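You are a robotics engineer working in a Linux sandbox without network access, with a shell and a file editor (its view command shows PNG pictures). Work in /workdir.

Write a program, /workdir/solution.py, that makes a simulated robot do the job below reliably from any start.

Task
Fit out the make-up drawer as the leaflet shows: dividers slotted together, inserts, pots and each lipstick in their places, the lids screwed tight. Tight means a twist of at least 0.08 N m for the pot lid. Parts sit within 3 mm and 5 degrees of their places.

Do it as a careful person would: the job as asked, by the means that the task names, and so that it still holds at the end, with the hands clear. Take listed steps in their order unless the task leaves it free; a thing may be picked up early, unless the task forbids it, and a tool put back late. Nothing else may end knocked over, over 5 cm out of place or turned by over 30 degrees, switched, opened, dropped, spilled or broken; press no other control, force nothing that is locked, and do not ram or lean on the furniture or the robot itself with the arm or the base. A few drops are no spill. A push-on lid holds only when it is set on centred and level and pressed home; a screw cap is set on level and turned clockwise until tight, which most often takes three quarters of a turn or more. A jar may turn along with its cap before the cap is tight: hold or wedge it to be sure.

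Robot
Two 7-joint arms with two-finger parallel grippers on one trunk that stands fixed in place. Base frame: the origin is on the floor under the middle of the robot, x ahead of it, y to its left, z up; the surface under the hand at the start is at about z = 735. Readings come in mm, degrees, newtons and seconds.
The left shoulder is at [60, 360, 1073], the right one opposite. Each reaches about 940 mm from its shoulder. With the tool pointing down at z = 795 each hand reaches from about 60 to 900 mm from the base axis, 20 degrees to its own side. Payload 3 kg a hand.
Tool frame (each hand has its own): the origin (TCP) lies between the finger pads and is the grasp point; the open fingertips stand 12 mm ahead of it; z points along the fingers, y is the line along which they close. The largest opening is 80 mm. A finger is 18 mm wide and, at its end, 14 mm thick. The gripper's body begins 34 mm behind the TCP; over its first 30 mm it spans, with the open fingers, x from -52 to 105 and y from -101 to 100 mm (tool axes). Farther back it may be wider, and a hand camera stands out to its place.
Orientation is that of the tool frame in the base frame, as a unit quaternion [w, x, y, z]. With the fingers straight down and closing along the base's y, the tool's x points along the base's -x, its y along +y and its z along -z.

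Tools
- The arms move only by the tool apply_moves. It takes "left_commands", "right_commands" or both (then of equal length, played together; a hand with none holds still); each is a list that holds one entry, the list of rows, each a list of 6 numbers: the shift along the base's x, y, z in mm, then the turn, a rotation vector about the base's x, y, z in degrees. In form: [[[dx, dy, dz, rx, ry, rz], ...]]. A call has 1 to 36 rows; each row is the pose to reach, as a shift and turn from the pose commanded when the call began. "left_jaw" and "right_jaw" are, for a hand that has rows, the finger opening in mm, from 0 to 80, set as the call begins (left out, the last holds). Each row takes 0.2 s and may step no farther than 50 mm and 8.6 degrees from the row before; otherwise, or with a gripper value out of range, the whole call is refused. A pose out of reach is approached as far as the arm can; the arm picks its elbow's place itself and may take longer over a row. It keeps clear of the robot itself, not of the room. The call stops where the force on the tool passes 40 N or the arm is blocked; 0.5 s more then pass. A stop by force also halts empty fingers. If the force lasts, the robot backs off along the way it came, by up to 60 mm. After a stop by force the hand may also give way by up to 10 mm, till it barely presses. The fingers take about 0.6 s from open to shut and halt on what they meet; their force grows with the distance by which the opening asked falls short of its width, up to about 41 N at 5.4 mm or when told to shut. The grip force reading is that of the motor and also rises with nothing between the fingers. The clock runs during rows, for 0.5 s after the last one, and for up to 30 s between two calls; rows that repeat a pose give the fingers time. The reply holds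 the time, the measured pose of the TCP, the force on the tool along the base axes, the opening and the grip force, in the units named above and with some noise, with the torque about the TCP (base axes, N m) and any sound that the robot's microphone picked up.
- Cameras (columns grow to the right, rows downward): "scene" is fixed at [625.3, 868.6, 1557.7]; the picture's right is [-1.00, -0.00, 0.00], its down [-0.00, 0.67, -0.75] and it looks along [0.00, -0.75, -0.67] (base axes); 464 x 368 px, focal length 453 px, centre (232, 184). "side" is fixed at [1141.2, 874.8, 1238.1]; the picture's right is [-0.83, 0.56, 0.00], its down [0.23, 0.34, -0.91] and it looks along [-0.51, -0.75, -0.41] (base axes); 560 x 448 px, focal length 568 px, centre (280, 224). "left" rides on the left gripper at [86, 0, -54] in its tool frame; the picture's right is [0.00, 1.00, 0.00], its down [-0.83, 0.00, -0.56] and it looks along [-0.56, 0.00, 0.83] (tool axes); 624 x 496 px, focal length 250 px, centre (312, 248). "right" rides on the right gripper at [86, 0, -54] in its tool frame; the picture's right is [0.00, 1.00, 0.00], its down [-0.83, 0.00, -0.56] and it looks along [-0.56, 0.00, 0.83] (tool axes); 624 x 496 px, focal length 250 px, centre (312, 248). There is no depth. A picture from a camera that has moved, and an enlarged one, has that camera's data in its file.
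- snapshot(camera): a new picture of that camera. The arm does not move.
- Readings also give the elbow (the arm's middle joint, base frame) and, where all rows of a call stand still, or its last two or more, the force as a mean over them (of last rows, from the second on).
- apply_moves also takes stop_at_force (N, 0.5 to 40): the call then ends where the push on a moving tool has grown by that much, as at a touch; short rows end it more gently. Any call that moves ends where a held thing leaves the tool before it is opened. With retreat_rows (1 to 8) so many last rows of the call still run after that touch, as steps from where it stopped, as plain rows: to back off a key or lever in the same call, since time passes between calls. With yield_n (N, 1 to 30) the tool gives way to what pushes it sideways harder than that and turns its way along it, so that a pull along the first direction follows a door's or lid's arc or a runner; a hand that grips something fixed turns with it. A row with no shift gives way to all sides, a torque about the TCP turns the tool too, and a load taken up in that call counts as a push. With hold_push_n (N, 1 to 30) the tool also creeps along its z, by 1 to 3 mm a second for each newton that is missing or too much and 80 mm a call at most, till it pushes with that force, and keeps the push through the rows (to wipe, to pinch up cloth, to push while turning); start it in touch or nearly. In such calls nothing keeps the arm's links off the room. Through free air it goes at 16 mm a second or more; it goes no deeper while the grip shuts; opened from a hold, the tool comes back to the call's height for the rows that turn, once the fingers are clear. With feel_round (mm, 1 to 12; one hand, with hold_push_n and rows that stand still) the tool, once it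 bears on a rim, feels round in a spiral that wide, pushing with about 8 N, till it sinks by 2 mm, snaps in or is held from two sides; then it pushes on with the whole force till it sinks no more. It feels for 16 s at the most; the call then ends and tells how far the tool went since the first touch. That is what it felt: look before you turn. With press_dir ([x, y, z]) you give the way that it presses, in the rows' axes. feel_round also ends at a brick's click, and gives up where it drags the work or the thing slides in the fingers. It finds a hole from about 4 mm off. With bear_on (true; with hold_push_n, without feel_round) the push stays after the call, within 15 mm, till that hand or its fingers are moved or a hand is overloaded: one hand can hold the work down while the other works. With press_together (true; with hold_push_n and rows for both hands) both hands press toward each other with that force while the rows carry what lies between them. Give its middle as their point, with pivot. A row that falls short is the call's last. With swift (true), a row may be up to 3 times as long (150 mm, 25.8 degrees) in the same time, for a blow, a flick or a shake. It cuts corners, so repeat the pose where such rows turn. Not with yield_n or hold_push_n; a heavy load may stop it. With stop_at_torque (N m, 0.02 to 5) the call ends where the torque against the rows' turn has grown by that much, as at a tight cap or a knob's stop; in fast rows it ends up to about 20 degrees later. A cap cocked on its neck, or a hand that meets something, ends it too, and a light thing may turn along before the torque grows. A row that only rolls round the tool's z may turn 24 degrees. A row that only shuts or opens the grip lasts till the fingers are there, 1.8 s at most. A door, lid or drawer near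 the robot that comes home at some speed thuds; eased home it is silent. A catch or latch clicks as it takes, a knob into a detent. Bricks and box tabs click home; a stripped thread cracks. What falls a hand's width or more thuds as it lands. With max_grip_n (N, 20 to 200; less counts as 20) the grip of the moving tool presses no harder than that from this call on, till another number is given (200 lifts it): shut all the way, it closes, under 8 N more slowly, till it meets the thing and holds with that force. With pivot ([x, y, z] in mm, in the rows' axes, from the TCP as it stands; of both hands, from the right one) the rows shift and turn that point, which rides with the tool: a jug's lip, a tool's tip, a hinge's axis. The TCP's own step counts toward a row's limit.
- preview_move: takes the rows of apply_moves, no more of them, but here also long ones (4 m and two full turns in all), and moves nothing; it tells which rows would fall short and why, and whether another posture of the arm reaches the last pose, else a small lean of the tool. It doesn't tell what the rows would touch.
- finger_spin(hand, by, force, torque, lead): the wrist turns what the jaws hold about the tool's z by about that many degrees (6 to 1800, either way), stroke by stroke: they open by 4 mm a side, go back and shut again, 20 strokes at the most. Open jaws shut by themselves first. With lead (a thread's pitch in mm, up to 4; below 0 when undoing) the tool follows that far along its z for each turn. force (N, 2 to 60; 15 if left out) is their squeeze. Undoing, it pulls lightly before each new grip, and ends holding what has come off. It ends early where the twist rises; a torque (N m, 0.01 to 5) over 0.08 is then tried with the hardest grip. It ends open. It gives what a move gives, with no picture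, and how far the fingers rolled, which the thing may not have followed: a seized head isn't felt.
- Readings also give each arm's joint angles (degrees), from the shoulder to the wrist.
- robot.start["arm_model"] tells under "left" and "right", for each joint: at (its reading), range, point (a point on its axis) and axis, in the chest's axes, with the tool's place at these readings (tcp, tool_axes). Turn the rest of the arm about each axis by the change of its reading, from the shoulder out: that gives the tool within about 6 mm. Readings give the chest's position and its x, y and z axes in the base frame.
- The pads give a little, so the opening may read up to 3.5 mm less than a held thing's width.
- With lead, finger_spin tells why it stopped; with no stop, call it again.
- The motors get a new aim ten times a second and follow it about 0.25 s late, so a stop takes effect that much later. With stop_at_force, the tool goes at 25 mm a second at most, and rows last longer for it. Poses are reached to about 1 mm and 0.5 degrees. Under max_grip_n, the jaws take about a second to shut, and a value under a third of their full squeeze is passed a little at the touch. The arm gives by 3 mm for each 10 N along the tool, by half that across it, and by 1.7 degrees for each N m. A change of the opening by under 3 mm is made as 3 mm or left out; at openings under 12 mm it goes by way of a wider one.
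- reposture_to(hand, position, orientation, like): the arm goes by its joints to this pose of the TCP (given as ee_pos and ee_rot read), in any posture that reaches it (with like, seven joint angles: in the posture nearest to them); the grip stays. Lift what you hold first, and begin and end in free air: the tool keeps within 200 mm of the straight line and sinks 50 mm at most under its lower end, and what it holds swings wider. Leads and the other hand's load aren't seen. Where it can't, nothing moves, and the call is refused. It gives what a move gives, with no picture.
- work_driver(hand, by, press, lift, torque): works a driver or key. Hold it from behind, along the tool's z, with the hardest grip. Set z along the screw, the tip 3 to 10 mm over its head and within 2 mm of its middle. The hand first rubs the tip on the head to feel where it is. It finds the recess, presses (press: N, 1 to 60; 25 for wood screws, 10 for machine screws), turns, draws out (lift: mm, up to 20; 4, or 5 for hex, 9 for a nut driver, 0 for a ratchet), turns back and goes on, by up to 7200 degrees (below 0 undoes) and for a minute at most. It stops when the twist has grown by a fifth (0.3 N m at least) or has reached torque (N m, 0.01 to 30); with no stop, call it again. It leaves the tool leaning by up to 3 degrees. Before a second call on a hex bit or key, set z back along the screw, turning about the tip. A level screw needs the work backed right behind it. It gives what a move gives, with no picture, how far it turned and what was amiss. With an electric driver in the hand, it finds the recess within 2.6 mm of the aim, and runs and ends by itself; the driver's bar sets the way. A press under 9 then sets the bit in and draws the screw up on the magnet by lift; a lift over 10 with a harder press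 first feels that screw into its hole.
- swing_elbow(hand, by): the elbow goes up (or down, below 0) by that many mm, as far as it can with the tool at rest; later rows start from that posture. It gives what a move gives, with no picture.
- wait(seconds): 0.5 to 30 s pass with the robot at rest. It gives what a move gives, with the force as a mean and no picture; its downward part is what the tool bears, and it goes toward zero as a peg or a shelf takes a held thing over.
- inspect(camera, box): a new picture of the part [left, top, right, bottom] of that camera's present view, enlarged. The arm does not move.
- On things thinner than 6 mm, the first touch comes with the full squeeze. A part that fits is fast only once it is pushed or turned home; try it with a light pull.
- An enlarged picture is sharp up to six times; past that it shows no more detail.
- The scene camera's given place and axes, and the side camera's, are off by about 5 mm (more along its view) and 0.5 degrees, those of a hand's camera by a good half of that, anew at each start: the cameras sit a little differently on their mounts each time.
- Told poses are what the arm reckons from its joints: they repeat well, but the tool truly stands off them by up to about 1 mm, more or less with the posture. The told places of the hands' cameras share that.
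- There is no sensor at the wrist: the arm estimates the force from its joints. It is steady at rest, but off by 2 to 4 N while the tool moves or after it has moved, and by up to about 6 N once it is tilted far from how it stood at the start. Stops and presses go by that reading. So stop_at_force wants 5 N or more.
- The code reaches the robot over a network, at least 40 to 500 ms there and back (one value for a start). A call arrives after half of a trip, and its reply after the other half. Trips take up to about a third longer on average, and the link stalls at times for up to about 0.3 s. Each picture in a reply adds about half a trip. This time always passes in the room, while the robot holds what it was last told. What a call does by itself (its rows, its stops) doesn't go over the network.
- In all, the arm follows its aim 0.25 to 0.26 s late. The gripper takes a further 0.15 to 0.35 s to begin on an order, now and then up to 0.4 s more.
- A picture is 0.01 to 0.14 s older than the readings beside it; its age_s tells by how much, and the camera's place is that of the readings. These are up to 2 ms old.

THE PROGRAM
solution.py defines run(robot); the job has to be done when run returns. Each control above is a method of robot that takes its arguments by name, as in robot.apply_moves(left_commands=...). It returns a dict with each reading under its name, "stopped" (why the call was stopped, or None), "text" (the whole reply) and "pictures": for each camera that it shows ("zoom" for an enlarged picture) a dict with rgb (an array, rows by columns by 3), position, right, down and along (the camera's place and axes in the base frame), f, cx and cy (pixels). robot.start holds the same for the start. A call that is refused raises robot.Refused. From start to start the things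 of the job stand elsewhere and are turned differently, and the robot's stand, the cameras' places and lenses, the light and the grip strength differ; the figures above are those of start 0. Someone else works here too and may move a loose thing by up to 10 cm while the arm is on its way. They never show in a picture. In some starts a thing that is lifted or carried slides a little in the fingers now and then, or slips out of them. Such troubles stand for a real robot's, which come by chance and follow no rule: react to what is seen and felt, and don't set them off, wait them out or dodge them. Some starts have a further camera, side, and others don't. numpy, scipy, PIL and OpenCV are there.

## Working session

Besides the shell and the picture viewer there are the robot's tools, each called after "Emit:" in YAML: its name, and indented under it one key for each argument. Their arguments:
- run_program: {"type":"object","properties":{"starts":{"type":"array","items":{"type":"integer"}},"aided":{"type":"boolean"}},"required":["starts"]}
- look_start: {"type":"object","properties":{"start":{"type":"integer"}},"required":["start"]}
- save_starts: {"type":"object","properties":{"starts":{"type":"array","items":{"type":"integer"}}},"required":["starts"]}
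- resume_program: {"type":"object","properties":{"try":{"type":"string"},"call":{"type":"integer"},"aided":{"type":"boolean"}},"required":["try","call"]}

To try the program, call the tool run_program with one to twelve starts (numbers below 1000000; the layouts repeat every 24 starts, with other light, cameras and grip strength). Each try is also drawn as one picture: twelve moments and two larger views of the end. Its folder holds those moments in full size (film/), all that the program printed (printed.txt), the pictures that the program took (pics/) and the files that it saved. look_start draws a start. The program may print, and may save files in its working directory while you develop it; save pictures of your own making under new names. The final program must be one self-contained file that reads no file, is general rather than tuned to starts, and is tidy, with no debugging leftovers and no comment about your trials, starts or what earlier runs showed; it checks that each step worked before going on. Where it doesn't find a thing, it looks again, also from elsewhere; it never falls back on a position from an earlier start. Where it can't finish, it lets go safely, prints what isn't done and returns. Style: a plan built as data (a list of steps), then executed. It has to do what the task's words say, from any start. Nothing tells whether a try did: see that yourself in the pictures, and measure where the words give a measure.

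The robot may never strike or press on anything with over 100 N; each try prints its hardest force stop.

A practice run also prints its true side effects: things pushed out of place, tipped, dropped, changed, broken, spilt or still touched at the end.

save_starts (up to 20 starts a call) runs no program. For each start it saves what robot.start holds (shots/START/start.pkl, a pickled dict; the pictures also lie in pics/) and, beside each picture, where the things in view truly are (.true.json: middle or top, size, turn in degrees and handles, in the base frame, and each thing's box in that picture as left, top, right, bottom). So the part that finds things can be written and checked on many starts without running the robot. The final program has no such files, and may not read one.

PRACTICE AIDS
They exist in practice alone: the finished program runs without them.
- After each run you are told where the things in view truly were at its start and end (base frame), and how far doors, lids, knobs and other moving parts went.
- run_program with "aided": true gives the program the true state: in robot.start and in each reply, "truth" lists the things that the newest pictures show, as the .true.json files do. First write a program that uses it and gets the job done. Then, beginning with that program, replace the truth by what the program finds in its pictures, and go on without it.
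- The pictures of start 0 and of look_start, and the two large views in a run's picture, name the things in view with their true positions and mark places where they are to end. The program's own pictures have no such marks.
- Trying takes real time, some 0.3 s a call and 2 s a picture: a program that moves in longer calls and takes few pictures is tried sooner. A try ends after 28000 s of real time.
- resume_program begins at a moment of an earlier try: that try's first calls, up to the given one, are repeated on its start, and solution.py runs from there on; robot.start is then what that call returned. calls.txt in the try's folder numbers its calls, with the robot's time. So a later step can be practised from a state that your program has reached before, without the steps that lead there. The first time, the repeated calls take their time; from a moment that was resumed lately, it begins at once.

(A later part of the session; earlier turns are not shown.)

View /workdir/shots/2/pics/000_scene.png

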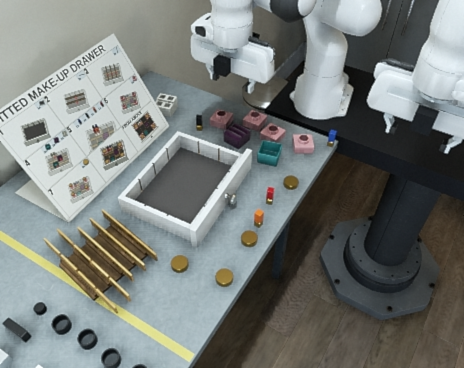

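```bash
cd /workdir && for r in 022 023 024; do echo == $r; cut -c1-150 runs/${r}_start12/log.txt | grep -v stopped | head -48; done; sed -n '/^def run/,$p' runs/023_start12/solution.py
```

```text
== 022
[637/0] strain 2.6 (np.float64(299.4686107577355), np.float64(2.220341060600511), np.float64(100.0))
[641/1] lid [-1.46 -0.65 -0.05 -0.    0.    0.  ] 0.97
[643/1] touch True 51. [-0.4  0.6  2.5] [-0.05  0.03  0.03]
[644/1] push 50.9 [-1.9  2.7 13.8] [-0.09  0.08  0.03]
[645/1] turn 30 50.7 [ 0.57 -0.45] [-1.4 -1.2 14.7] [-0.25  0.24 -0.02]
[646/1] turn 60 50.5 [ 0.27 -0.45] [-2.8 -1.4 15.4] [-0.14  0.12 -0.02]
[647/1] turn 90 50.7 [ 0.67 -0.65] [ 0.2 -0.3 15.8] [-0.06  0.09 -0.13]
[648/1] turn 120 50.5 [ 0.87 -0.85] [-1.1  0.  16.9] [-0.31  0.19  0.09]
[649/1] turn 150 50.4 [ 0.37 -1.05] [-0.4 -0.1 17.6] [-0.2   0.32  0.01]
[650/1] turn 180 50.2 [-0.33 -0.85] [-1.8 -1.9 13.9] [-0.12  0.4  -0.07]
[651/1] turn 210 50.1 [-0.33 -0.65] [-2.  -0.4 13.8] [-0.17  0.2   0.02]
[652/1] turn 240 49.8 [-0.23 -0.75] [-1.8  0.7 15.1] [0.15 0.33 0.03]
[653/1] turn 270 49.7 [-0.63 -0.45] [-1.8  1.6 17.1] [ 0.07  0.29 -0.05]
[654/1] Traceback (most recent call last):
  File "solution.py", line 1279, in run
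    arm.go(raised(arm.pose,30),8); arm.look(np.vstack([pot.corners,lid.corners]))
    ~~~~~~^^^^^^^^^^^^^^^^^^^^^^^
  File "solution.py", line 781, in go
    raise Trouble(f'the {self.side} arm fell short')
<run_path>.Trouble: the left arm fell short

== 023
[637/0] strain 2.6 (np.float64(299.4686107577355), np.float64(2.220341060600511), np.float64(100.0))
[641/1] lid [-1.47 -0.97 -0.13 -0.    0.    0.  ] 0.99
[643/1] touch True 51. [-0.6  0.9  2.5] [-0.14  0.   -0.01]
[644/1] push 51.1 [-0.4  0.2 15.7] [-0.1   0.19  0.04]
[645/1] turn 30 50.9 [-0.14  0.02] [-1.6 -0.5 14.3] [-0.24  0.2  -0.06]
[646/1] turn 60 50.7 [-0.24  0.12] [-4.8  0.3 15.7] [-0.12  0.03 -0.04]
[647/1] turn 90 50.6 [-0.24  0.22] [-0.8  2.4 16. ] [ 0.    0.09 -0.13]
[648/1] turn 120 50.6 [0.06 0.22] [ 1.7  1.  16. ] [-0.2   0.21  0.07]
[649/1] turn 150 50.5 [0.06 0.12] [ 1.3  1.1 17.3] [-0.28  0.21  0.  ]
[650/1] turn 180 50.3 [-0.14  0.12] [-0.6  2.7 17.3] [-0.12  0.27 -0.06]
[651/1] turn 210 50.2 [-0.24 -0.08] [-0.3  0.4 13.7] [-0.28  0.16  0.04]
[652/1] turn 240 50.1 [-0.34 -0.08] [-1.9  1.7 13.6] [-0.01  0.28  0.06]
[653/1] turn 270 49.6 [0.06 0.02] [-1.8  2.  17.4] [-0.06  0.23 -0.04]
[656/2] strain 2.62 (np.float64(300.12204591479235), np.float64(1.975629221901963), np.float64(100.24471183869855))
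[662/3] lid [-2.31 -1.82 -0.23 -0.    0.    0.  ] 0.82
[664/3] touch True 49.6 [0.9 0.7 3.2] [-0.14  0.17  0.07]
[665/3] push 49.5 [-2.4  0.8 15.4] [-0.14  0.27  0.07]
[666/3] turn 30 49.3 [-0.43  0.49] [-2.8  1.3 15.7] [-0.06  0.21  0.08]
[667/3] turn 60 49.3 [0.67 0.59] [-0.9  2.7 14.7] [-0.34  0.01  0.03]
[668/3] turn 90 49.2 [0.77 0.09] [-0.4  1.3 14.9] [-0.38  0.16 -0.06]
[669/3] turn 120 49. [ 0.77 -0.51] [-0.4  0.  12.3] [-0.4   0.35 -0.06]
[670/3] turn 150 48.8 [ 0.57 -0.71] [-1.  -0.1 15.2] [-0.29  0.16 -0.09]
[671/3] turn 180 48.7 [-0.23 -0.71] [-0.4 -0.2 13.1] [-0.14  0.24  0.02]
[672/3] turn 210 48.5 [-0.43 -0.41] [-2.3  1.2 13.3] [-0.14  0.32  0.04]
[673/3] turn 240 48.4 [-0.53 -0.71] [-3.4  2.4 17.5] [-0.2   0.17  0.04]
[674/3] turn 270 48.3 [-0.23 -0.51] [-0.2  1.7 16.4] [-0.25  0.23 -0.05]
[677/4] strain 2.64 (np.float64(300.78527782359066), np.float64(1.8283304480075744), np.float64(100.39201061259291))
[683/5] lid [-2.89 -2.59 -0.13  0.   -0.    0.  ] 0.67
[685/5] touch True 48.3 [0.7 0.6 3.2] [-0.11  0.3   0.18]
[686/5] push 48.2 [-1.2 -1.1 14. ] [-0.14  0.33  0.17]
[687/5] turn 30 48. [-0.69 -0.31] [-2.4  1.8 15.4] [-0.21  0.38 -0.02]
[688/5] turn 60 47.9 [-0.39 -0.11] [-2.1  1.3 12.7] [-0.09  0.2  -0.03]
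[689/5] turn 90 47.7 [-1.09  0.19] [-1.1  0.4 12.9] [-0.05  0.35  0.09]
[690/5] turn 120 47.6 [-0.29 -0.41] [-3.6  1.3 16.6] [-0.13  0.29 -0.08]
[691/5] turn 150 47.4 [-0.59 -0.51] [-2.   1.5 16.4] [-0.12  0.32 -0.01]
[692/5] turn 180 47.4 [-0.89 -0.21] [-4.3 -1.1 16.1] [-0.06  0.21  0.14]
[693/5] turn 210 47.2 [ 0.41 -0.51] [ 1.7  0.3 14.7] [-0.12  0.28 -0.04]
[694/5] turn 240 47.2 [-0.19 -0.81] [-1.3 -0.5 16. ] [-0.07  0.08  0.06]
[695/5] turn 270 47.2 [ 0.31 -1.01] [-1.4  0.5 15.6] [-0.03  0.17  0.06]
[698/6] strain 2.6 (np.float64(423.5749272559307), np.float64(-0.8439698576386454), np.float64(100.0))
[704/7] lid [-1.53 -0.08  0.03 -0.    0.    0.  ] 0.94
[706/7] touch True 51.4 [-0.6  1.   2.1] [-0.12 -0.04  0.02]
[707/7] push 51.2 [-1.6  3.  10.8] [-0.17 -0.02  0.02]
[708/7] turn 30 51.1 [ 1.22 -0.87] [0.3 2.4 9.3] [-0.28  0.16 -0.03]
[709/7] turn 60 51. [ 1.62 -0.67] [1.3 1.6 9.2] [-0.33  0.12 -0.03]
[710/7] turn 90 50.9 [ 1.22 -0.87] [ 0.4 -1.6  9.2] [-0.29  0.2  -0.08]
[711/7] turn 120 50.8 [ 1.12 -1.37] [ 0.9 -0.1 11.1] [-0.36  0.24  0.01]
[712/7] turn 150 50.6 [ 1.02 -1.07] [-1.2  2.1 10.5] [-0.38  0.26 -0.05]
== 024
[637/0] strain 2.6 (np.float64(300.1811341911651), np.float64(2.217271680771704), np.float64(99.99999999999994))
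[643/1] lid [ 0.59 -1.75  0.26  0.   -0.    0.  ] 0.97
[645/1] touch True 47.1 [0.2 1.2 2.7] [-0.23  0.11  0.17]
[646/1] push 47. [-3.7  2.7 16. ] [-0.35  0.16  0.17]
[647/1] turn 30 47. [ 1.55 -1.56] [ 1.7 -1.7 16.1] [-0.19  0.22  0.04]
[648/1] turn 60 47. [ 1.85 -0.66] [ 2.7 -0.5 13.4] [-0.21  0.13  0.01]
[649/1] turn 90 47. [ 2.35 -1.16] [ 2.   0.9 13.2] [-0.4   0.    0.08]
[650/1] turn 120 47.2 [ 1.55 -1.16] [ 3.8 -1.7 14.1] [-0.31  0.24  0.06]
[651/1] turn 150 47.1 [ 0.95 -1.46] [ 3.  -1.5 13.1] [-0.46  0.23  0.2 ]
[652/1] turn 180 47.2 [ 0.75 -2.16] [ 0.  -3.2 17. ] [-0.37  0.33  0.06]
[653/1] turn 210 47.3 [-0.05 -1.96] [-1.8 -2.4 17. ] [-0.2   0.52  0.04]
[654/1] turn 240 47.3 [ 0.05 -2.16] [-0.6 -3.  16.6] [-0.16  0.35  0.13]
[655/1] turn 270 47.2 [-0.05 -1.66] [-1.8 -0.8 16.3] [-0.1   0.38  0.05]
[659/3] host [ 1.07  1.18  0.07 -0.14 -0.06 -0.75] 0.85 624
[659/3] pot [ 3.07 -1.47  0.01 -0.   -0.   -0.22] 0.78 40
[659/3] strain 2.6 (np.float64(301.95673409920533), np.float64(2.248059171965933), np.float64(99.96921250880575))
[664/4] lid [ 2.96  2.75  0.13 -0.    0.   -0.  ] 0.96
[666/4] touch True 47.2 [0.4 1.1 2.4] [-0.21  0.05  0.04]
[667/4] push 46.9 [-2.7  0.8 14.7] [-0.13  0.25  0.09]
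[668/4] turn 30 47.1 [ 1.08 -0.96] [-1.6 -2.2 17.8] [-0.28  0.09  0.04]
[669/4] turn 60 47.1 [ 0.88 -0.56] [-2.5 -1.6 15.2] [-0.29  0.19 -0.03]
[670/4] turn 90 47.1 [ 0.98 -0.66] [ 2.1 -1.7 14.5] [-0.31  0.3   0.03]
[671/4] turn 120 47.1 [ 1.78 -0.86] [ 2.4 -1.9 16. ] [-0.33  0.19  0.02]
[672/4] turn 150 47.2 [ 1.08 -1.26] [ 1.1 -2.2 14. ] [-0.26  0.17  0.08]
[673/4] turn 180 47.1 [ 0.08 -0.76] [ 0.3 -3.2 13.7] [-0.32  0.16  0.21]
[674/4] turn 210 47.1 [ 0.48 -1.36] [ 0.  -2.7 16.9] [-0.25  0.41  0.16]
[675/4] turn 240 47.2 [ 0.48 -0.96] [-1.6  0.6 16.3] [-0.24  0.1   0.06]
[676/4] turn 270 47.2 [-0.02 -0.76] [-1.1 -0.4 15.5] [-0.23  0.03  0.02]
[680/6] host [ 0.35  0.05  0.17 -0.19 -0.06 -0.15] 0.84 610
[680/6] pot [ 3.01 -1.75  0.   -0.   -0.    0.18] 0.62 42
[680/6] strain 2.6 (np.float64(421.2887218199765), np.float64(-0.7519518077024451), np.float64(100.0))
[685/7] lid [ 3.55 -2.6   0.23  0.   -0.   -0.  ] 0.98
[687/7] touch True 47.4 [0.  1.8 2.5] [-0.3   0.08  0.13]
[688/7] push 47.2 [-6.6  3.1 25.5] [-0.27  0.33  0.14]
[689/7] turn 30 47.2 [ 2.36 -1.54] [-1.4 -1.3 24.9] [-0.43  0.27  0.13]
[690/7] turn 60 47.2 [ 3.06 -1.64] [ 1.8 -1.7 25.2] [-0.4   0.35  0.15]
[691/7] turn 90 47.3 [ 3.56 -2.04] [ 5.  -2.5 25.4] [-0.41  0.19  0.  ]
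[692/7] turn 120 47.2 [ 4.86 -2.94] [ 5.4 -5.5 26.3] [-0.6   0.24  0.05]
[693/7] turn 150 47.3 [ 3.06 -4.44] [ 2.5 -4.8 25.6] [-0.46  0.48  0.19]
[694/7] turn 180 47.2 [ 1.76 -4.74] [ 0.1 -7.9 23.8] [-0.42  0.44  0.16]
[695/7] turn 210 47.4 [ 1.36 -4.84] [ 0.3 -6.9 23.9] [-0.25  0.61  0.33]
[696/7] turn 240 47.3 [ 0.86 -4.04] [-1.3 -6.3 25.8] [-0.12  0.6   0.27]
[697/7] turn 270 47. [ 1.06 -3.44] [-0.9 -6.  22.8] [0.09 0.23 0.16]
[701/9] host [ 3.93  1.7  -0.2  -0.1   0.   -0.79] 0.5 736
[701/9] pot [-2.2   3.01  0.02  0.    0.   -2.9 ] 0.38 68
[701/9] strain 2.57 (np.float64(424.4412519355308), np.float64(-0.4108816010747669), np.float64(99.65892979337235))
[707/10] lid [-2.48 -2.3   0.03 -0.   -0.   -0.  ] 0.44
[709/10] touch True 47.2 [-0.1  2.2  3.1] [-0.27  0.05  0.13]
def runs_crosswise(pose, views):
    """Whether the rolls on top of the pad run along the y of this pose."""
    top = apply(pose, ground((0, 0), 20, 2.0, 35))
    patches = [pixels(view.tone, view.project(top)).mean(2) for view in views]
    return sum(p.mean(0).std() - p.mean(1).std() for p in patches) > 0


def settle(kind, pose, views, others=()):
    """The best edge fit of an upright thing whose place is roughly known and whose turn is not."""
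    middle = apply(pose, kind.shape.corners.mean(0))[None]
    views = sorted((v for v in views if v.shows(middle, others)[0]), key=lambda v: norm(v.eye - middle))[:5]
    fits = [fit(kind.shape, pose @ frame(yaw=yaw), views, [3, 3, 0, 0, 0, 5], [6, 6, 0, 0, 0, 10], others=others)
            for yaw in range(0, kind.period or 1, 18)]
    found = max(fits, key=lambda f: f.score)
    if kind is PAD and runs_crosswise(found.pose, views):
        return fit(kind.shape, found.pose @ frame(yaw=90), views, [3, 3, 0, 0, 0, 5], others=others)
    return found


# ---------------------------------------------------------------- one arm

class Trouble(Exception):
    """Something went wrong that a fresh attempt may mend."""


class Arm:
    """An arm with its gripper and camera. pose, width and force are its newest readings."""

    def __init__(self, robot, side):
        self.robot, self.side = robot, side
        self.sign = 1 if side == 'left' else -1
        model = robot.start['arm_model'][side]
        self.shoulder = np.add(robot.start['chest position'], model['point'][1])
        self.roll_range = model['range'][6]
        self.note(robot.start)
        self.lens = View(robot.snapshot(camera=side)['pictures'][side])
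        self.camera = inv(self.pose) @ self.lens.told
        self.mount, self.white = np.eye(4), 210.0

    def note(self, reply):
        w, x, y, z = reply[self.side + '_ee_rot']
        self.pose = np.eye(4)
        self.pose[:3, :3], self.pose[:3, 3] = Rotation.from_quat([x, y, z, w]).as_matrix(), reply[self.side + '_ee_pos']
        self.width = reply[self.side + '_gripper_width']
        self.force = np.array(reply[self.side + '_wrist_force'])
        self.moment = np.array(reply[self.side + '_moment'])
        return reply['stopped']

    def posture(self, tool):
        """The wrist's distance from the shoulder, the arm's azimuth and the last joint's angle for a tool pose."""
        axis = tool[:3, 2]
        flange = tool[:3, 3] - 207 * axis - self.shoulder
        outward = flange - (flange @ axis) * axis
        middle = np.mean(self.roll_range)
        roll = middle + wrap(self.sign * (heading_of(tool) - bearing(flange)) - middle)
        return norm(flange - 88 * outward / norm(outward)), bearing(flange), roll

    def strain(self, tool):
        """Zero for an easy pose, rising toward the arm's limits, infinite beyond them."""
        stretch, _, roll = self.posture(tool)
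        spare = min(roll - self.roll_range[0], self.roll_range[1] - roll)
        if not 230 < stretch < 708 or spare < 12 or norm(tool[:2, 3]) < 230:
            return np.inf
        return max(0, stretch - 660) / 20 + max(0, 290 - stretch) / 20 + max(0, 45 - spare) / 10

    def line(self, a, b, step=45.0, turn=8.0):
        """Poses from a straight to b, eased at both ends, turning the way that the last joint can."""
        (_, azimuth_a, roll_a), (_, azimuth_b, roll_b) = self.posture(a), self.posture(b)
        swing = azimuth_b - azimuth_a + self.sign * (roll_b - roll_a)
        rest = untwist(inv(frame(yaw=swing) @ a) @ b) * [0, 0, 0, 1, 1, 1]
        shift = b[:3, 3] - a[:3, 3]
        count = int(max(norm(shift) / step, (abs(swing) + norm(rest)) / turn) + 0.5) + 1
        poses = []
        for t in np.r_[(np.arange(count) + 0.5) / count, 1]:
            poses.append(frame(yaw=t * swing) @ a @ twist(t * rest))
            poses[-1][:3, 3] = a[:3, 3] + t * shift
        return poses

    def commands(self, poses):
        rows, last = [], np.zeros(3)
        for pose in poses:
            turn = untwist(pose @ inv(self.pose))[3:]
            last = min(turn, turn * (1 - 360 / max(norm(turn), 1e-6)), key=lambda t: norm(t - last))
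            rows.append(np.r_[pose[:3, 3] - self.pose[:3, 3], last].round(3).tolist())
        return {self.side + '_commands': [rows]}

    def reaches(self, waypoints):
        poses = [p for a, b in zip([self.pose] + waypoints, waypoints) for p in self.line(a, b, 2000, 120)]
        return 'every row is in reach' in self.robot.preview_move(**self.commands(poses[:36]))

    def play(self, poses, jaw=None, **options):
        """Run through the poses, a row each. Tells why it was stopped, if it was."""
        if jaw is not None:
            options[self.side + '_jaw'] = float(jaw)
        return self.note(self.robot.apply_moves(**self.commands(poses), **options))

    def go(self, target, step=45.0, jaw=None):
        """Move through free air."""
        for _ in range(2):
            poses = self.line(self.pose, target, step) + [target]
            for part in np.array_split(poses, len(poses) // 21 + 1):
                if self.play(part, jaw):
                    raise Trouble(f'the {self.side} arm was stopped on its way')
            if norm(self.pose[:3, 3] - target[:3, 3]) < 3 and norm(untwist(self.pose @ inv(target))[3:]) < 2:
                return
        raise Trouble(f'the {self.side} arm fell short')

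    def feel(self, target, force=7.0, step=4.0):
        """Move slowly until something is touched. Tells whether it was."""
        poses = self.line(self.pose, target, max(step, norm(target[:3, 3] - self.pose[:3, 3]) / 30), 2.0)
        return bool(self.play(poses, stop_at_force=force))

    def jaws(self, opening):
        self.play([self.pose] * 5, opening)
        return self.width

    def look(self, points=None):
        """A picture from the hand, enlarged on the points if there are any."""
        size = np.array(self.lens.rgb.shape[1::-1])
        low, high = np.zeros(2), size
        if points is not None:
            uv = self.lens.project(apply(self.lens.told @ inv(self.pose @ self.camera @ self.mount), points))
            low, high = np.clip([uv.min(0), uv.max(0)], 0, size)
            half = size * np.clip(((high - low + 12) / size).max(), 1 / 6, 1) / 2
            middle = np.clip((low + high) / 2, half, size - half)
            low, high = middle - half, middle + half
        if (high - low)[0] < 0.9 * size[0]:
            box = np.rint(np.r_[low, high]).astype(int).tolist()
            picture = self.robot.inspect(camera=self.side, box=box)['pictures']['zoom']
        else:
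            picture = self.robot.snapshot(camera=self.side)['pictures'][self.side]
        view = View(picture, self.mount, self.white)
        self.pose = view.told @ inv(self.camera)
        view.blockers.append((hand_shape(self.width), self.pose))
        return view

    def aimed(self, target, height, heading, pitch):
        """The tool pose at a height from which the camera looks at a point."""
< truncated lines 259-593 >
...5, 0, 8, 0], arm.pose, others)
        best = slid if slid.score > firm.score + 0.06 else firm
        log('load', *[x for f in (firm, slid) for x in (untwist(inv(arm.pose) @ f.pose @ inv(thing.gripped)), f.score)], best.count)
        if best.score < 0.25:
            raise Trouble(f'the {thing.kind.name} is not in the hand')
        thing.pose = best.pose

    def sight_host(self, host, views):
        level = levelled(host.pose, TABLE if host is self.drawer else TABLE + FLOOR)
        sigma = [3, 3, 1, 0.2, 0.2, 1] if host is self.drawer else [2, 2, 0.7, 0.2, 0.2, 2]
        found = self.fit_holder(host, level, views, sigma, [3, 3, 0, 0, 0, 0])
        log('host', untwist(inv(level) @ found.pose), found.score, found.count)
        if found.score < 0.3:
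            raise Trouble(f'the {host.kind.name} is not where it was')
        host.pose = found.pose

    def sight(self, arm, thing, host):
        views = [arm.look(None if host is self.drawer else host.corners), arm.look(thing.corners)]
        self.sight_load(arm, thing, views)
        self.sight_host(host, views)

    def miss(self, thing, goal):
        """How far the thing's foot is from standing over a pose, at its worst corner: lengthwise and across."""
        foot = thing.shape.corners[thing.shape.corners[:, 2] < 1]
        return abs(apply(inv(goal) @ thing.pose, foot) - foot)[:, :2].max(0)

    def line_up(self, arm, thing, place, way):
        """Bring the held thing exactly over the mouth of its place."""
        for _ in range(6):
            self.sight(arm, thing, place.host)
            goal = place.host.pose @ at_height(way.goal, place.mouth + 2.5)
            miss = self.miss(thing, goal)
            log('miss', miss, thing.pose[2, 3] - goal[2, 3])
            if (miss < place.room).all() and abs(thing.pose[2, 3] - goal[2, 3]) < 1.5:
                return
            arm.feel(goal @ inv(thing.local), step=2)

    def put(self, thing, place, way):
        arm, host = way.arm, place.host
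        gate = frame(*place.aside) @ at_height(way.goal, place.mouth + 2.5)
        self.travel(arm, at_height(host.pose @ gate, max(TABLE + 80, (host.pose @ gate)[2, 3] + 12)) @ inv(thing.local))
        self.sight(arm, thing, host)
        if arm.feel(host.pose @ gate @ inv(thing.local)):
            raise Trouble(f'the {thing.kind.name} met something on its way down')
        self.line_up(arm, thing, place, way)
        depth = thing.pose[2, 3] - (host.pose @ way.goal)[2, 3] - way.drop
        touched = arm.feel(raised(arm.pose, -depth - 3 * (way.drop == 0)), step=1.5)
        left = thing.pose[2, 3] - (host.pose @ way.goal)[2, 3] - way.drop
        log('down', touched, left, untwist(inv(host.pose @ way.goal) @ thing.pose), arm.force, arm.moment)
        if left > 2.5:
            raise Trouble(f'the {thing.kind.name} did not go in')
        arm.jaws(way.release)
        thing.hand_to(host)
        thing.local = way.goal
        arm.go(raised(arm.pose, thing.kind.hold.depth + 40), 8)

    def check(self, arm, thing):
        """How a thing that has been let go sits against where it should, as a shift and a turn."""
        views = [arm.look(), arm.look(thing.corners)]
        self.sight_host(self.drawer, views)
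        found = fit(thing.shape, thing.pose, views, [2, 2, 3, 1, 1, 3], [3, 3, 3, 0, 0, 0], others=self.bodies(thing))
        off = untwist(inv(thing.pose) @ found.pose)
        log('check', thing.kind.name, off, found.score, found.count)
        return off


import pickle, time, traceback, base64
LOG=open('log.txt','w'); REC=[]; CALLS=[0]
def log(*a):
    f=lambda x: np.array2string(np.asarray(x,float),precision=2,suppress_small=True,max_line_width=200) if isinstance(x,(np.ndarray,float,np.floating)) else str(x)
    LOG.write(f'[{CALLS[0]}/{len(REC)}] '+' '.join(f(x) for x in a)+'\n'); LOG.flush()
class Counting:
    def __init__(s,r): s._r=r; s.start=r.start; s.Refused=r.Refused
    def __getattr__(s,n):
        g=getattr(s._r,n)
        def call(**k):
            CALLS[0]+=1; r=g(**k)
            if r.get('stopped'): log('   stopped:',str(r['stopped'])[:160])
            for key in r:
                if 'sound' in key or 'heard' in key: log('   sound:',r[key])
            return r
        return call
SCENE=[None]
def state_of(sc):
    idx=lambda c: None if c is None else c.side if isinstance(c,Arm) else sc.things.index(c)
    return dict(things=[(t.kind.name,t.local,idx(t.carrier)) for t in sc.things],arms=[dict(mount=a.mount,white=a.white,camera=a.camera,shoulder=a.shoulder,roll_range=a.roll_range,pose=a.pose,width=a.width) for a in sc.arms])
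_look=Arm.look
def look(self,points=None):
    v=_look(self,points)
    REC.append(dict(jpg=cv2.imencode('.png',v.rgb)[1],told=v.told,pose=v.pose,white=v.white,f=v.focal,centre=v.centre,tool=self.pose,width=self.width,side=self.side,call=CALLS[0],state=state_of(SCENE[0]) if SCENE[0] else None)); return v
Arm.look=look
MARKS={}
def mark(sc,name): MARKS[name]=(CALLS[0],state_of(sc)); log('== mark',name)
def restore(cls,robot,st):
    sc=cls.__new__(cls); sc.robot=robot; sc.arms=[]; sc.things=[]
    for side,d in zip(('left','right'),st['arms']):
        a=Arm.__new__(Arm); a.robot=robot; a.side=side; a.sign=1 if side=='left' else -1; a.__dict__.update(d)
        if robot is not None:
            r=robot.wait(seconds=0.5); a.note(r); a.lens=View(robot.snapshot(camera=side)['pictures'][side])
        sc.arms.append(a)
    K={k.name:k for k in globals().values() if isinstance(k,Kind)}
    for n,l,c in st['things']: sc.add(K[n],l)
    for t,(n,l,c) in zip(sc.things,st['things']):
        t.carrier=None if c is None else sc.arms[c=='right'] if isinstance(c,str) else sc.things[c]; t.local=l
    one=lambda k: next((t for t in sc.things if t.kind is k),None)
    sc.drawer,sc.leaflet,sc.rack=one(DRAWER),one(LEAFLET),one(RACK)
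    return sc
def dump(): pickle.dump(dict(rec=REC,marks=MARKS),open('rec.pkl','wb'))


STATE=pickle.loads(base64.b64decode(b'gASVkBUAAAAAAAB9lCiMBnRoaW5nc5RdlCiMBmRyYXdlcpSMFm51bXB5Ll9jb3JlLm11bHRpYXJyYXmUjAxfcmVjb25zdHJ1Y3SUk5SMBW51bXB5lIwHbmRhcnJheZSTlEsAhZRDAWKUh5RSlChLAUsESwSGlGgHjAVkdHlwZZSTlIwCZjiUiYiHlFKUKEsDjAE8lE5OTkr/////Sv////9LAHSUYolDgF0I+ccU68U/mxWIWwCH779FF/IfV/xHvzCcJfDIXoBA5zjN4ACH7z9MwM/7EuvFPz+t9NgItTY/kkpb33OkfEDy5G2ZjFAsv2s9zl9Zk0m/lgzyT///7z/KE9rAw/WGQAAAAAAAAAAAAAAAAAAAAAAAAAAAAAAAAAAAAAAAAPA/lHSUYk6HlIwHbGVhZmxldJRoBmgJSwCFlGgLh5RSlChLAUsESwSGlGgQjAJmOJSJiIeUUpQoSwNoFE5OTkr/////Sv////9LAHSUYolDgIebG9pm67O/FpLdwCnn7z+DPBQx+RxAvuBqVORTwYdAFJLdwCnn77+ImxvaZuuzv4Ar298ZrDe+irfxFMMPeEBNdCZwqRs6vpj7Kb9kST4+////////7z/KVSEAAPiGQAAAAAAAAAAAAAAAAAAAAAAAAAAAAAAAAAAAAAAAAPA/lHSUYk6HlIwEcmFja5RoBmgJSwCFlGgLh5RSlChLAUsESwSGlGggiUOAAjTvhnFl7z9WRlUhIb/Iv8OUL/0gAGQ+34vWbKwmgkBHRlUhIb/IPwM074ZxZe8/Aqjaxd5zQj4A7Ysq3hGIQFA1vC7Zg2S+1CYeMIYZFb7z///////vP6Wywv//94ZAAAAAAAAAAAAAAAAAAAAAAAAAAAAAAAAAAAAAAAAA8D+UdJRiToeUjA1zaG9ydCBkaXZpZGVylGgGaAlLAIWUaAuHlFKUKEsBSwRLBIaUaCCJQ4DGpswpHoWhvAAAAAAAAPA/AAAAAAAAAAAAAAAAAABQwAAAAAAAAPC/xqbMKR6FobwAAAAAAAAAAAAAAAAAAAAAAAAAAAAAAAAAAAAAAAAAAAAAAAAAAPA/AAAAAAAAGEAAAAAAAAAAAAAAAAAAAAAAAAAAAAAAAAAAAAAAAADwP5R0lGJLAIeUaC1oBmgJSwCFlGgLh5RSlChLAUsESwSGlGggiUOAadUUH1aUtbwAAAAAAADwPwAAAAAAAAAAAAAAAAAAAAAAAAAAAADwv2nVFB9WlLW8AAAAAAAAAAAAAAAAAAAAAAAAAAAAAAAAAAAAAAAAAAAAAAAAAADwPwAAAAAAABhAAAAAAAAAAAAAAAAAAAAAAAAAAAAAAAAAAAAAAAAA8D+UdJRiSwCHlGgtaAZoCUsAhZRoC4eUUpQoSwFLBEsEhpRoIIlDgLsxk15RD7C8AAAAAAAA8D8AAAAAAAAAAAAAAAAAAFBAAAAAAAAA8L+7MZNeUQ+wvAAAAAAAAAAAAAAAAAAAAAAAAAAAAAAAAAAAAAAAAAAAAAAAAAAA8D8AAAAAAAAYQAAAAAAAAAAAAAAAAAAAAAAAAAAAAAAAAAAAAAAAAPA/lHSUYksAh5SMDGxvbmcgZGl2aWRlcpRoBmgJSwCFlGgLh5RSlChLAUsESwSGlGggiUOAAAAAAAAA8L9haXUjuEKsvAAAAAAAAAAAAAAAAAAAAABhaXUjuEKsPAAAAAAAAPC/AAAAAAAAAAAAAAAAAABAQAAAAAAAAAAAAAAAAAAAAAAAAAAAAADwPwAAAAAAABhAAAAAAAAAAAAAAAAAAAAAAAAAAAAAAAAAAAAAAAAA8D+UdJRiSwCHlGhDaAZoCUsAhZRoC4eUUpQoSwFLBEsEhpRoIIlDgAAAAAAAAPC/+HuVa2J5irwAAAAAAAAAAAAAAAAAAAAA+HuVa2J5ijwAAAAAAADwvwAAAAAAAAAAAAAAAAAAQMAAAAAAAAAAAAAAAAAAAAAAAAAAAAAA8D8AAAAAAAAYQAAAAAAAAAAAAAAAAAAAAAAAAAAAAAAAAAAAAAAAAPA/lHSUYksAh5SMA3BvdJRoBmgJSwCFlGgLh5RSlChLAUsESwSGlGgQjAJmOJSJiIeUUpQoSwNoFE5OTkr/////Sv////9LAHSUYolDgLiXmA3y/+8/4ulVihXSbT/toKFmjS8tvwSbkw7QEljA+ExnIlPSbb/u4OzS8f/vPwzxYO8V8UC/kIlyyaaUT8BHGxajWfAsP5P9G0jb90A/CVLvqv//7z+A9iRP2poXQAAAAA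AAAAAAAAAAAAAAAAAAAAAAAAAAAAAAAAAAAPA/lHSUYksAh5RoUmgGaAlLAIWUaAuHlFKUKEsBSwRLBIaUaBOJQ4CAt0IH6v/vPz0j8OAXMlE/Z9bqFgJAcj901vRoKPdXwJfF3SKW+1C/Nz728fX/7z90WrL7cOdnv/QovpldBFBA+cXHcjJDcr8TX0UVsd1nP2g/T0Hi/+8/AAKlBajjGUAAAAAAAAAAAAAAAAAAAAAAAAAAAAAAAAAAAAAAAADwP5R0lGJLAIeUaFJoBmgJSwCFlGgLh5RSlChLAUsESwSGlGgQjAJmOJSJiIeUUpQoSwNoFE5OTkr/////Sv////9LAHSUYolDgAAAAAAAAPA/AAAAAAAAAAAAAAAAAAAAAAAAAAAAAFhAAAAAAAAAAAAAAAAAAADwPwAAAAAAAAAAAAAAAAAAUMAAAAAAAAAAAAAAAAAAAAAAAAAAAAAA8D8AAAAAAAAYQAAAAAAAAAAAAAAAAAAAAAAAAAAAAAAAAAAAAAAAAPA/lHSUYksAh5RoUmgGaAlLAIWUaAuHlFKUKEsBSwRLBIaUaGuJQ4AHXBQzJqaRPAAAAAAAAPC/AAAAAAAAAAAAAAAAAABYQAAAAAAAAPA/B1wUMyamkTwAAAAAAAAAAAAAAAAAAFBAAAAAAAAAAAAAAAAAAAAAAAAAAAAAAPA/AAAAAAAAGEAAAAAAAAAAAAAAAAAAAAAAAAAAAAAAAAAAAAAAAADwP5R0lGJLAIeUjAlwaW4gY2FkZHmUaAZoCUsAhZRoC4eUUpQoSwFLBEsEhpRoa4lDgAqKnkw5eaq8AAAAAAAA8D8AAAAAAAAAAAAAAAAAAEDAAAAAAAAA8L8Kip5MOXmqvAAAAAAAAAAAAAAAAAAAUMAAAAAAAAAAAAAAAAAAAAAAAAAAAAAA8D8AAAAAAAAYQAAAAAAAAAAAAAAAAAAAAAAAAAAAAAAAAAAAAAAAAPA/lHSUYksAh5SMCHJpbmcgcGFklGgGaAlLAIWUaAuHlFKUKEsBSwRLBIaUaGuJQ4AAAAAAAADwPwAAAAAAAAAAAAAAAAAAAAAAAAAAAABAQAAAAAAAAAAAAAAAAAAA8D8AAAAAAAAAAAAAAAAAAAAAAAAAAAAAAAAAAAAAAAAAAAAAAAAAAPA/AAAAAAAAGEAAAAAAAAAAAAAAAAAAAAAAAAAAAAAAAAAAAAAAAADwP5R0lGJLAIeUjA5saXBzdGljayBzdGFuZJRoBmgJSwCFlGgLh5RSlChLAUsESwSGlGhZiUOAo2YCNfn/7z88TuhbPL9kvwN3NEfvmjC/eH3vQcowQMDjmbUE0r5kPxNymaP4/+8/JGhBGQSHSb9gaOZxZ1RQQCzpilYFvDA/AtbHwJyBST+ZwtpL///vP4A6TZCQZx1AAAAAAAAAAAAAAAAAAAAAAAAAAAAAAAAAAAAAAAAA8D+UdJRiSwCHlIwMcmVkIGxpcHN0aWNrlGgGaAlLAIWUaAuHlFKUKEsBSwRLBIaUaGuJQ4CipuvL/f/vPwzJhXzD2zs/Iwn7Lcy0Vr/gJeg4UoUrwH7CSXGNWTy/IUbtEOH/7z9Zv+C3MS12v0CRUIR6TCrAEnJ7Aw+rVj8/AeUe0S12P7MTlD/f/+8/ALQ0BkkNFkAAAAAAAAAAAAAAAAAAAAAAAAAAAAAAAAAAAAAAAADwP5R0lGJLDoeUjA9vcmFuZ2UgbGlwc3RpY2uUaAZoCUsAhZRoC4eUUpQoSwFLBEsEhpRoWYlDgDz3D17w/+8/ivxjIzk6bb/j3V0Kji9Yv+B1emRRNCpAKvxs+Fk4bT8chuJF8v/vP5ecHWJA4kO/AAhSC3GCKMDKxlhGmDhYPx76i0sLtkM/+Ao1VP3/7z/AyimE/bcgQAAAAAAAAAAAAAAAAAAAAAAAAAAAAAAAAAAAAAAAAPA/lHSUYksOh5SMDWJsdWUgbGlwc3RpY2uUaAZoCUsAhZRoC4eUUpQoSwFLBEsEhpRoIIlDgNO7aglZfts/LiMFBpbl7L98n5jSojvRPf2D56COU3NALCMFBpbl7D/Wu2oJWX7bPxwodKQ6ARe+zFHdoni/eEDjaHcUrU8UPuPx4ZTYtQU+AgAAAAAA8D/ilwgAAPiGQAAAAAAAAAAAAAAAAAAAAAAAAAAAAAAAAAAAAAAAAPA/lHSUYk6HlIwOYmxhY2sgbGlwc3RpY2uUaAZoCUsAhZRoC4eUUpQoSwFLBEsEhpRoWYlDgEcg7SrI/+8/2p1bMBB5cb87f11rrz94vwBohQr5NyvABq9J0htscT8irPdp6P/vP+66txiUL2G/IFyF3wJlKEAGdi3X/0h4P2q0qRen+mA/kHhvotb/7z/ABPO9VqsqQAAAAAAAAAAAAAAAAAAAAAAAAA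AAAAAAAAAAAAAAAPA/lHSUYksOh5SMA2xpZJRoBmgJSwCFlGgLh5RSlChLAUsESwSGlGhZiUOAzDsAWIin5r8NExk1sZnmP39R76z7pEw/ALw1NSuD7b9z9B1LrJnmvxAdy4+Ip+a/hnP4Zb47YD8AAFxgFPDHP44cZYPjiGA/lav0VEO9ST+jTsgU+//vP4BFkT2FFT9AAAAAAAAAAAAAAAAAAAAAAAAAAAAAAAAAAAAAAAAA8D+UdJRiSwiHlGivaAZoCUsAhZRoC4eUUpQoSwFLBEsEhpRoE4lDgIgGk8F9kNA/Fr9IR93o7j8AAAAAAAAAAAAAAAAAAAAAFr9IR93o7r+IBpPBfZDQPwAAAAAAAAAAAAAAAAAAAAAAAAAAAAAAAAAAAAAAAAAAAAAAAAAA8D8AAAAAAAA6QAAAAAAAAAAAAAAAAAAAAAAAAAAAAAAAAAAAAAAAAPA/lHSUYksJh5Ror2gGaAlLAIWUaAuHlFKUKEsBSwRLBIaUaCCJQ4ChHYGMi4PvP6NQC34aOsY/WGo4B9+s9T1GWuenRll2QKNQC34aOsa/oR2BjIuD7z8cDGdam13kvTSnkERIXHlAgtiY8Dwd973abh9smA7ZPQAAAAAAAPA/3Bb+///3hkAAAAAAAAAAAAAAAAAAAAAAAAAAAAAAAAAAAAAAAADwP5R0lGJOh5Ror2gGaAlLAIWUaAuHlFKUKEsBSwRLBIaUaCCJQ4AyHIGMi4PvP0FxC34aOsY/DzBzZ8oS7j2U+GRaeCx2QEFxC34aOsa/MhyBjIuD7z9dgsG/GULxvdOjGfMTUIVA9OZIBhzO8b2HSjkVFMXsPQAAAAAAAPA/XnoBAAD4hkAAAAAAAAAAAAAAAAAAAAAAAAAAAAAAAAAAAAAAAADwP5R0lGJOh5RljARhcm1zlF2UKH2UKIwFbW91bnSUaAZoCUsAhZRoC4eUUpQoSwFLBEsEhpRoIIlDgDf26/bV/+8/FlC5hc4MeD+O5Tc7KmhjPwCrHx+NRfm/WDI2a7sUeL8YYEgL0f/vP+ovwjbzLmo/ABpC1sPGBMAktRFfskBjvzRyljYGTGq/7gcxZ+//7z8AAPdVYxLVPwAAAAAAAAAAAAAAAAAAAAAAAAAAAAAAAAAAAAAAAPA/lHSUYowFd2hpdGWUaAZoCUsAhZRoC4eUUpQoSwFLA4WUaCCJQxgAAAAAAEBqQAAAAAAAoGhAAAAAAABgZ0CUdJRijAZjYW1lcmGUaAZoCUsAhZRoC4eUUpQoSwFLBEsEhpRoIIlDgA+zZScwEGE/L2hYdRxv6r+HHDcOywjiv8zMzMzMbFVAh+W8vfn/7z+l1ovVk2ZQP0rVaefMQWI/AJCZmZmZyT+JCocPgetUv05QakPRCOK/srkrqRtv6j+gmZmZmdlKwAAAAAAAAAAAAAAAAAAAAAAAAAAAAAAAAAAAAAAAAPA/lHSUYowIc2hvdWxkZXKUaAZoCUsAhZRoC4eUUpQoSwFLA4WUaCCJQxjNzMzMzAxOQJqZmZmZgXZAmpmZmZnDkECUdJRijApyb2xsX3JhbmdllF2UKEfAaiAAAAAAAEdAXcAAAAAAAGWMBHBvc2WUaAZoCUsAhZRoC4eUUpQoSwFLBEsEhpRoE4lDgELnft4Pqem/CMLFz21e4r9F45b78jbFv7/sWRrIM3xAIUwwb1D74b/TWKZj5zPqP/m80oRIA76/bK4UNCqjd0BoGUsdQ/zJP1/sTtkFw0y/jkUBEmlV77/+QJaL9kCKQAAAAAAAAAAAAAAAAAAAAAAAAAAAAAAAAAAAAAAAAPA/lHSUYowFd2lkdGiUR0BFszMzMzMzdX2UKGjPaAZoCUsAhZRoC4eUUpQoSwFLBEsEhpRoIIlDgFNgvLjO/+8/w0X/DrNvUr+eOmQMyrJ7vwAQBU5H+PK/2N9vwXCyUj9Pq1/Y+P/vP1PegWKoP2M/AHBUpfqJ3T/4Mywb/q97P8op7sO5T2O/9dCPQsr/7z8AJrK9ezT1vwAAAAAAAAAAAAAAAAAAAAAAAAAAAAAAAAAAAAAAAPA/lHSUYmjWaAZoCUsAhZRoC4eUUpQoSwFLA4WUaCCJQxgAAAAAAIBpQAAAAAAAgGhAAAAAAADAZ0CUdJRiaN1oBmgJSwCFlGgLh5RSlChLAUsESwSGlGggiUOAFXeeMLBeSz8Z2HJ72XPqvzV3CODdAeK/aGZmZmZGVUBxuJj//f/vPzSqGPJRpxI/liD1SzWbVj8AAAAAAADwv8QLaW7/B1K/g6ZrKt8B4r8Ln8jz13PqP0AzMzMzs0rAAAAAAAAAAAAAAAAAAAAAAAAAAAAAAAAAAAAAAAAA8D+UdJRiaORoBmgJSwCFlGgLh5RSlChLAUsDhZRoIIlDGM3MzM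zMDE5AZmZmZmZ+dsCamZmZmcOQQJR0lGJo612UKEfAaiAAAAAAAEdAXcAAAAAAAGVo7WgGaAlLAIWUaAuHlFKUKEsBSwRLBIaUaBOJQ4B4rgOBtP/vv7QvkregmXi/dpiEjQuNeL9mZmZmZpZ1QHaYhI0LjXi/DCjJDtb/7z8bs4Xq+Idgv2ZmZmZmaoDAtC+St6CZeD+rJzTueTxgvwwoyQ7W/++/mpmZmZkxkUAAAAAAAAAAAAAAAAAAAAAAAAAAAAAAAAAAAAAAAADwP5R0lGJo9EdAVAAAAAAAAHVldS4='))
CALLS[0]=633


def run(robot):
    try:
        sc=restore(Handler,Counting(robot),STATE); SCENE[0]=sc; arm=sc.arms[0]
        lids=[t for t in sc.things if t.kind is LID and t.carrier is not None]
        for lid,push,opening in zip(lids[::-1],(15,10),(14,14)):
            pot=lid.carrier; lid.local=frame(0,0,31.3); top=apply(lid.pose,[0,0,15]); az=bearing(top-arm.shoulder)
            for stroke in range(3):
                tool=tool_pose(*top[:2],top[2]+FINGERTIP+25,az+100); log('strain',arm.strain(tool),arm.posture(tool))
                sc.travel(arm,tool,opening); arm.jaws(opening)
                views=[arm.look(np.vstack([pot.corners,lid.corners]))]
                f=fit(LID.shape,lid.pose,views,[2,2,.3,0,0,0],[3,3,0,0,0,0],others=sc.bodies(lid)); log('lid',untwist(inv(lid.pose)@f.pose),f.score)
                top=apply(f.pose,[0,0,15]); tool=tool_pose(*top[:2],top[2]+FINGERTIP+3,az+100); arm.go(tool,8)
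                log('touch',arm.feel(raised(tool,-12),6,1.5),arm.pose[2,3]-FINGERTIP-TABLE,arm.force,arm.moment)
                arm.play([arm.pose]*6,hold_push_n=push); log('push',arm.pose[2,3]-FINGERTIP-TABLE,arm.force,arm.moment)
                for k in range(1,10):
                    p=arm.pose; st=arm.play([p@frame(yaw=a) for a in (5,10,15,20,25,30,30,30)],hold_push_n=push)
                    log('turn',30*k,round(arm.pose[2,3]-FINGERTIP-TABLE,2),arm.pose[:2,3]-top[:2],arm.force,arm.moment)
                arm.go(raised(arm.pose,30),8); arm.look(np.vstack([pot.corners,lid.corners]))
    except Exception: log(traceback.format_exc())
    dump()
```

```bash
cd /workdir && cut -c1-130 runs/026_start12/log.txt | grep -v 'stopped:' | head -40; cat x_g.py | head -30 | cut -c1-220
```

```text
[642/0] turn 0 0.05 5 STOP 7.1 72.1 [0.3 1.9 1.9] [-0.29  0.06  0.09]
[643/0] turn 0 0.08 5 - 40.2 71.7 [1.  0.5 2.6] [-0.07  0.19  0.01]
[644/0] turn 0 0.1 5 STOP 20.5 72.1 [0.  1.4 1.4] [-0.08 -0.04  0.11]
[645/0] turn 0 0.12 5 - 40. 71.8 [0.  2.7 2.4] [-0.27  0.08  0.07]
[646/0] turn 0 0.15 5 - 40.3 72.6 [-0.4  1.   1.9] [-0.1   0.06  0.04]
[647/0] turn 0 0.2 5 - 39.7 72.3 [0.1 1.2 1.2] [-0.13  0.1  -0.06]
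[650/1] lid [ 3.74 -2.48  0.29 -0.   -0.    0.  ] 0.92
[652/1] touch True 47.2 [-0.5  2.3  3. ] [-0.36 -0.01  0.14]
[653/1] push 47.1 [-4.7  2.7 14.5] [-0.42  0.16  0.13]
[654/1] turn 15 0.1 5 STOP 13.5 47.2 [0.1 1.6 3.5] [-0.22  0.27  0.22]
[659/1] turn 15 0.15 5 STOP 3.9 46.9 [-0.3  1.5  2.9] [-0.12  0.18  0.02]
[664/1] turn 15 0.2 5 STOP 26.7 47.2 [0.  1.3 2.3] [-0.14  0.09  0.06]
[669/1] turn 15 0.25 5 - 29.9 47.1 [-2.9  0.7 15.7] [-0.26  0.21  0.13]
[674/1] turn 15 0.3 5 - 29.7 47.2 [-1.  -1.2 17. ] [-0.17  0.22  0.19]
[676/1] Traceback (most recent call last):
  File "solution.py", line 1290, in run
    arm.go(raised(arm.pose,3),8); arm.go(tool,8); arm.feel(raised(tool,-12),6,1.5); arm.play([arm.pose]*6,hold_push_n=push)
    ~~~~~~^^^^^^^^^^^^^^^^^^^^^^
  File "solution.py", line 783, in go
    raise Trouble(f'the {self.side} arm fell short')
<run_path>.Trouble: the left arm fell short

def run(robot):
    try:
        sc=restore(Handler,Counting(robot),STATE); SCENE[0]=sc; arm=sc.arms[0]
        lids=[t for t in sc.things if t.kind is LID and t.carrier is not None]
        arm.look(); log('TRUTH',[(t['name'],t.get('centre')) for t in sc.robot.last.get('truth',[])])
        arm.look(lids[0].corners); log('TRUTH',sc.robot.last.get('truth')); log(sc.robot.last['text']); log(list(sc.robot.last))
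        r=sc.robot.wait(seconds=.5); log(r['text']); log(list(r))
    except Exception: log(traceback.format_exc())
    dump()
```

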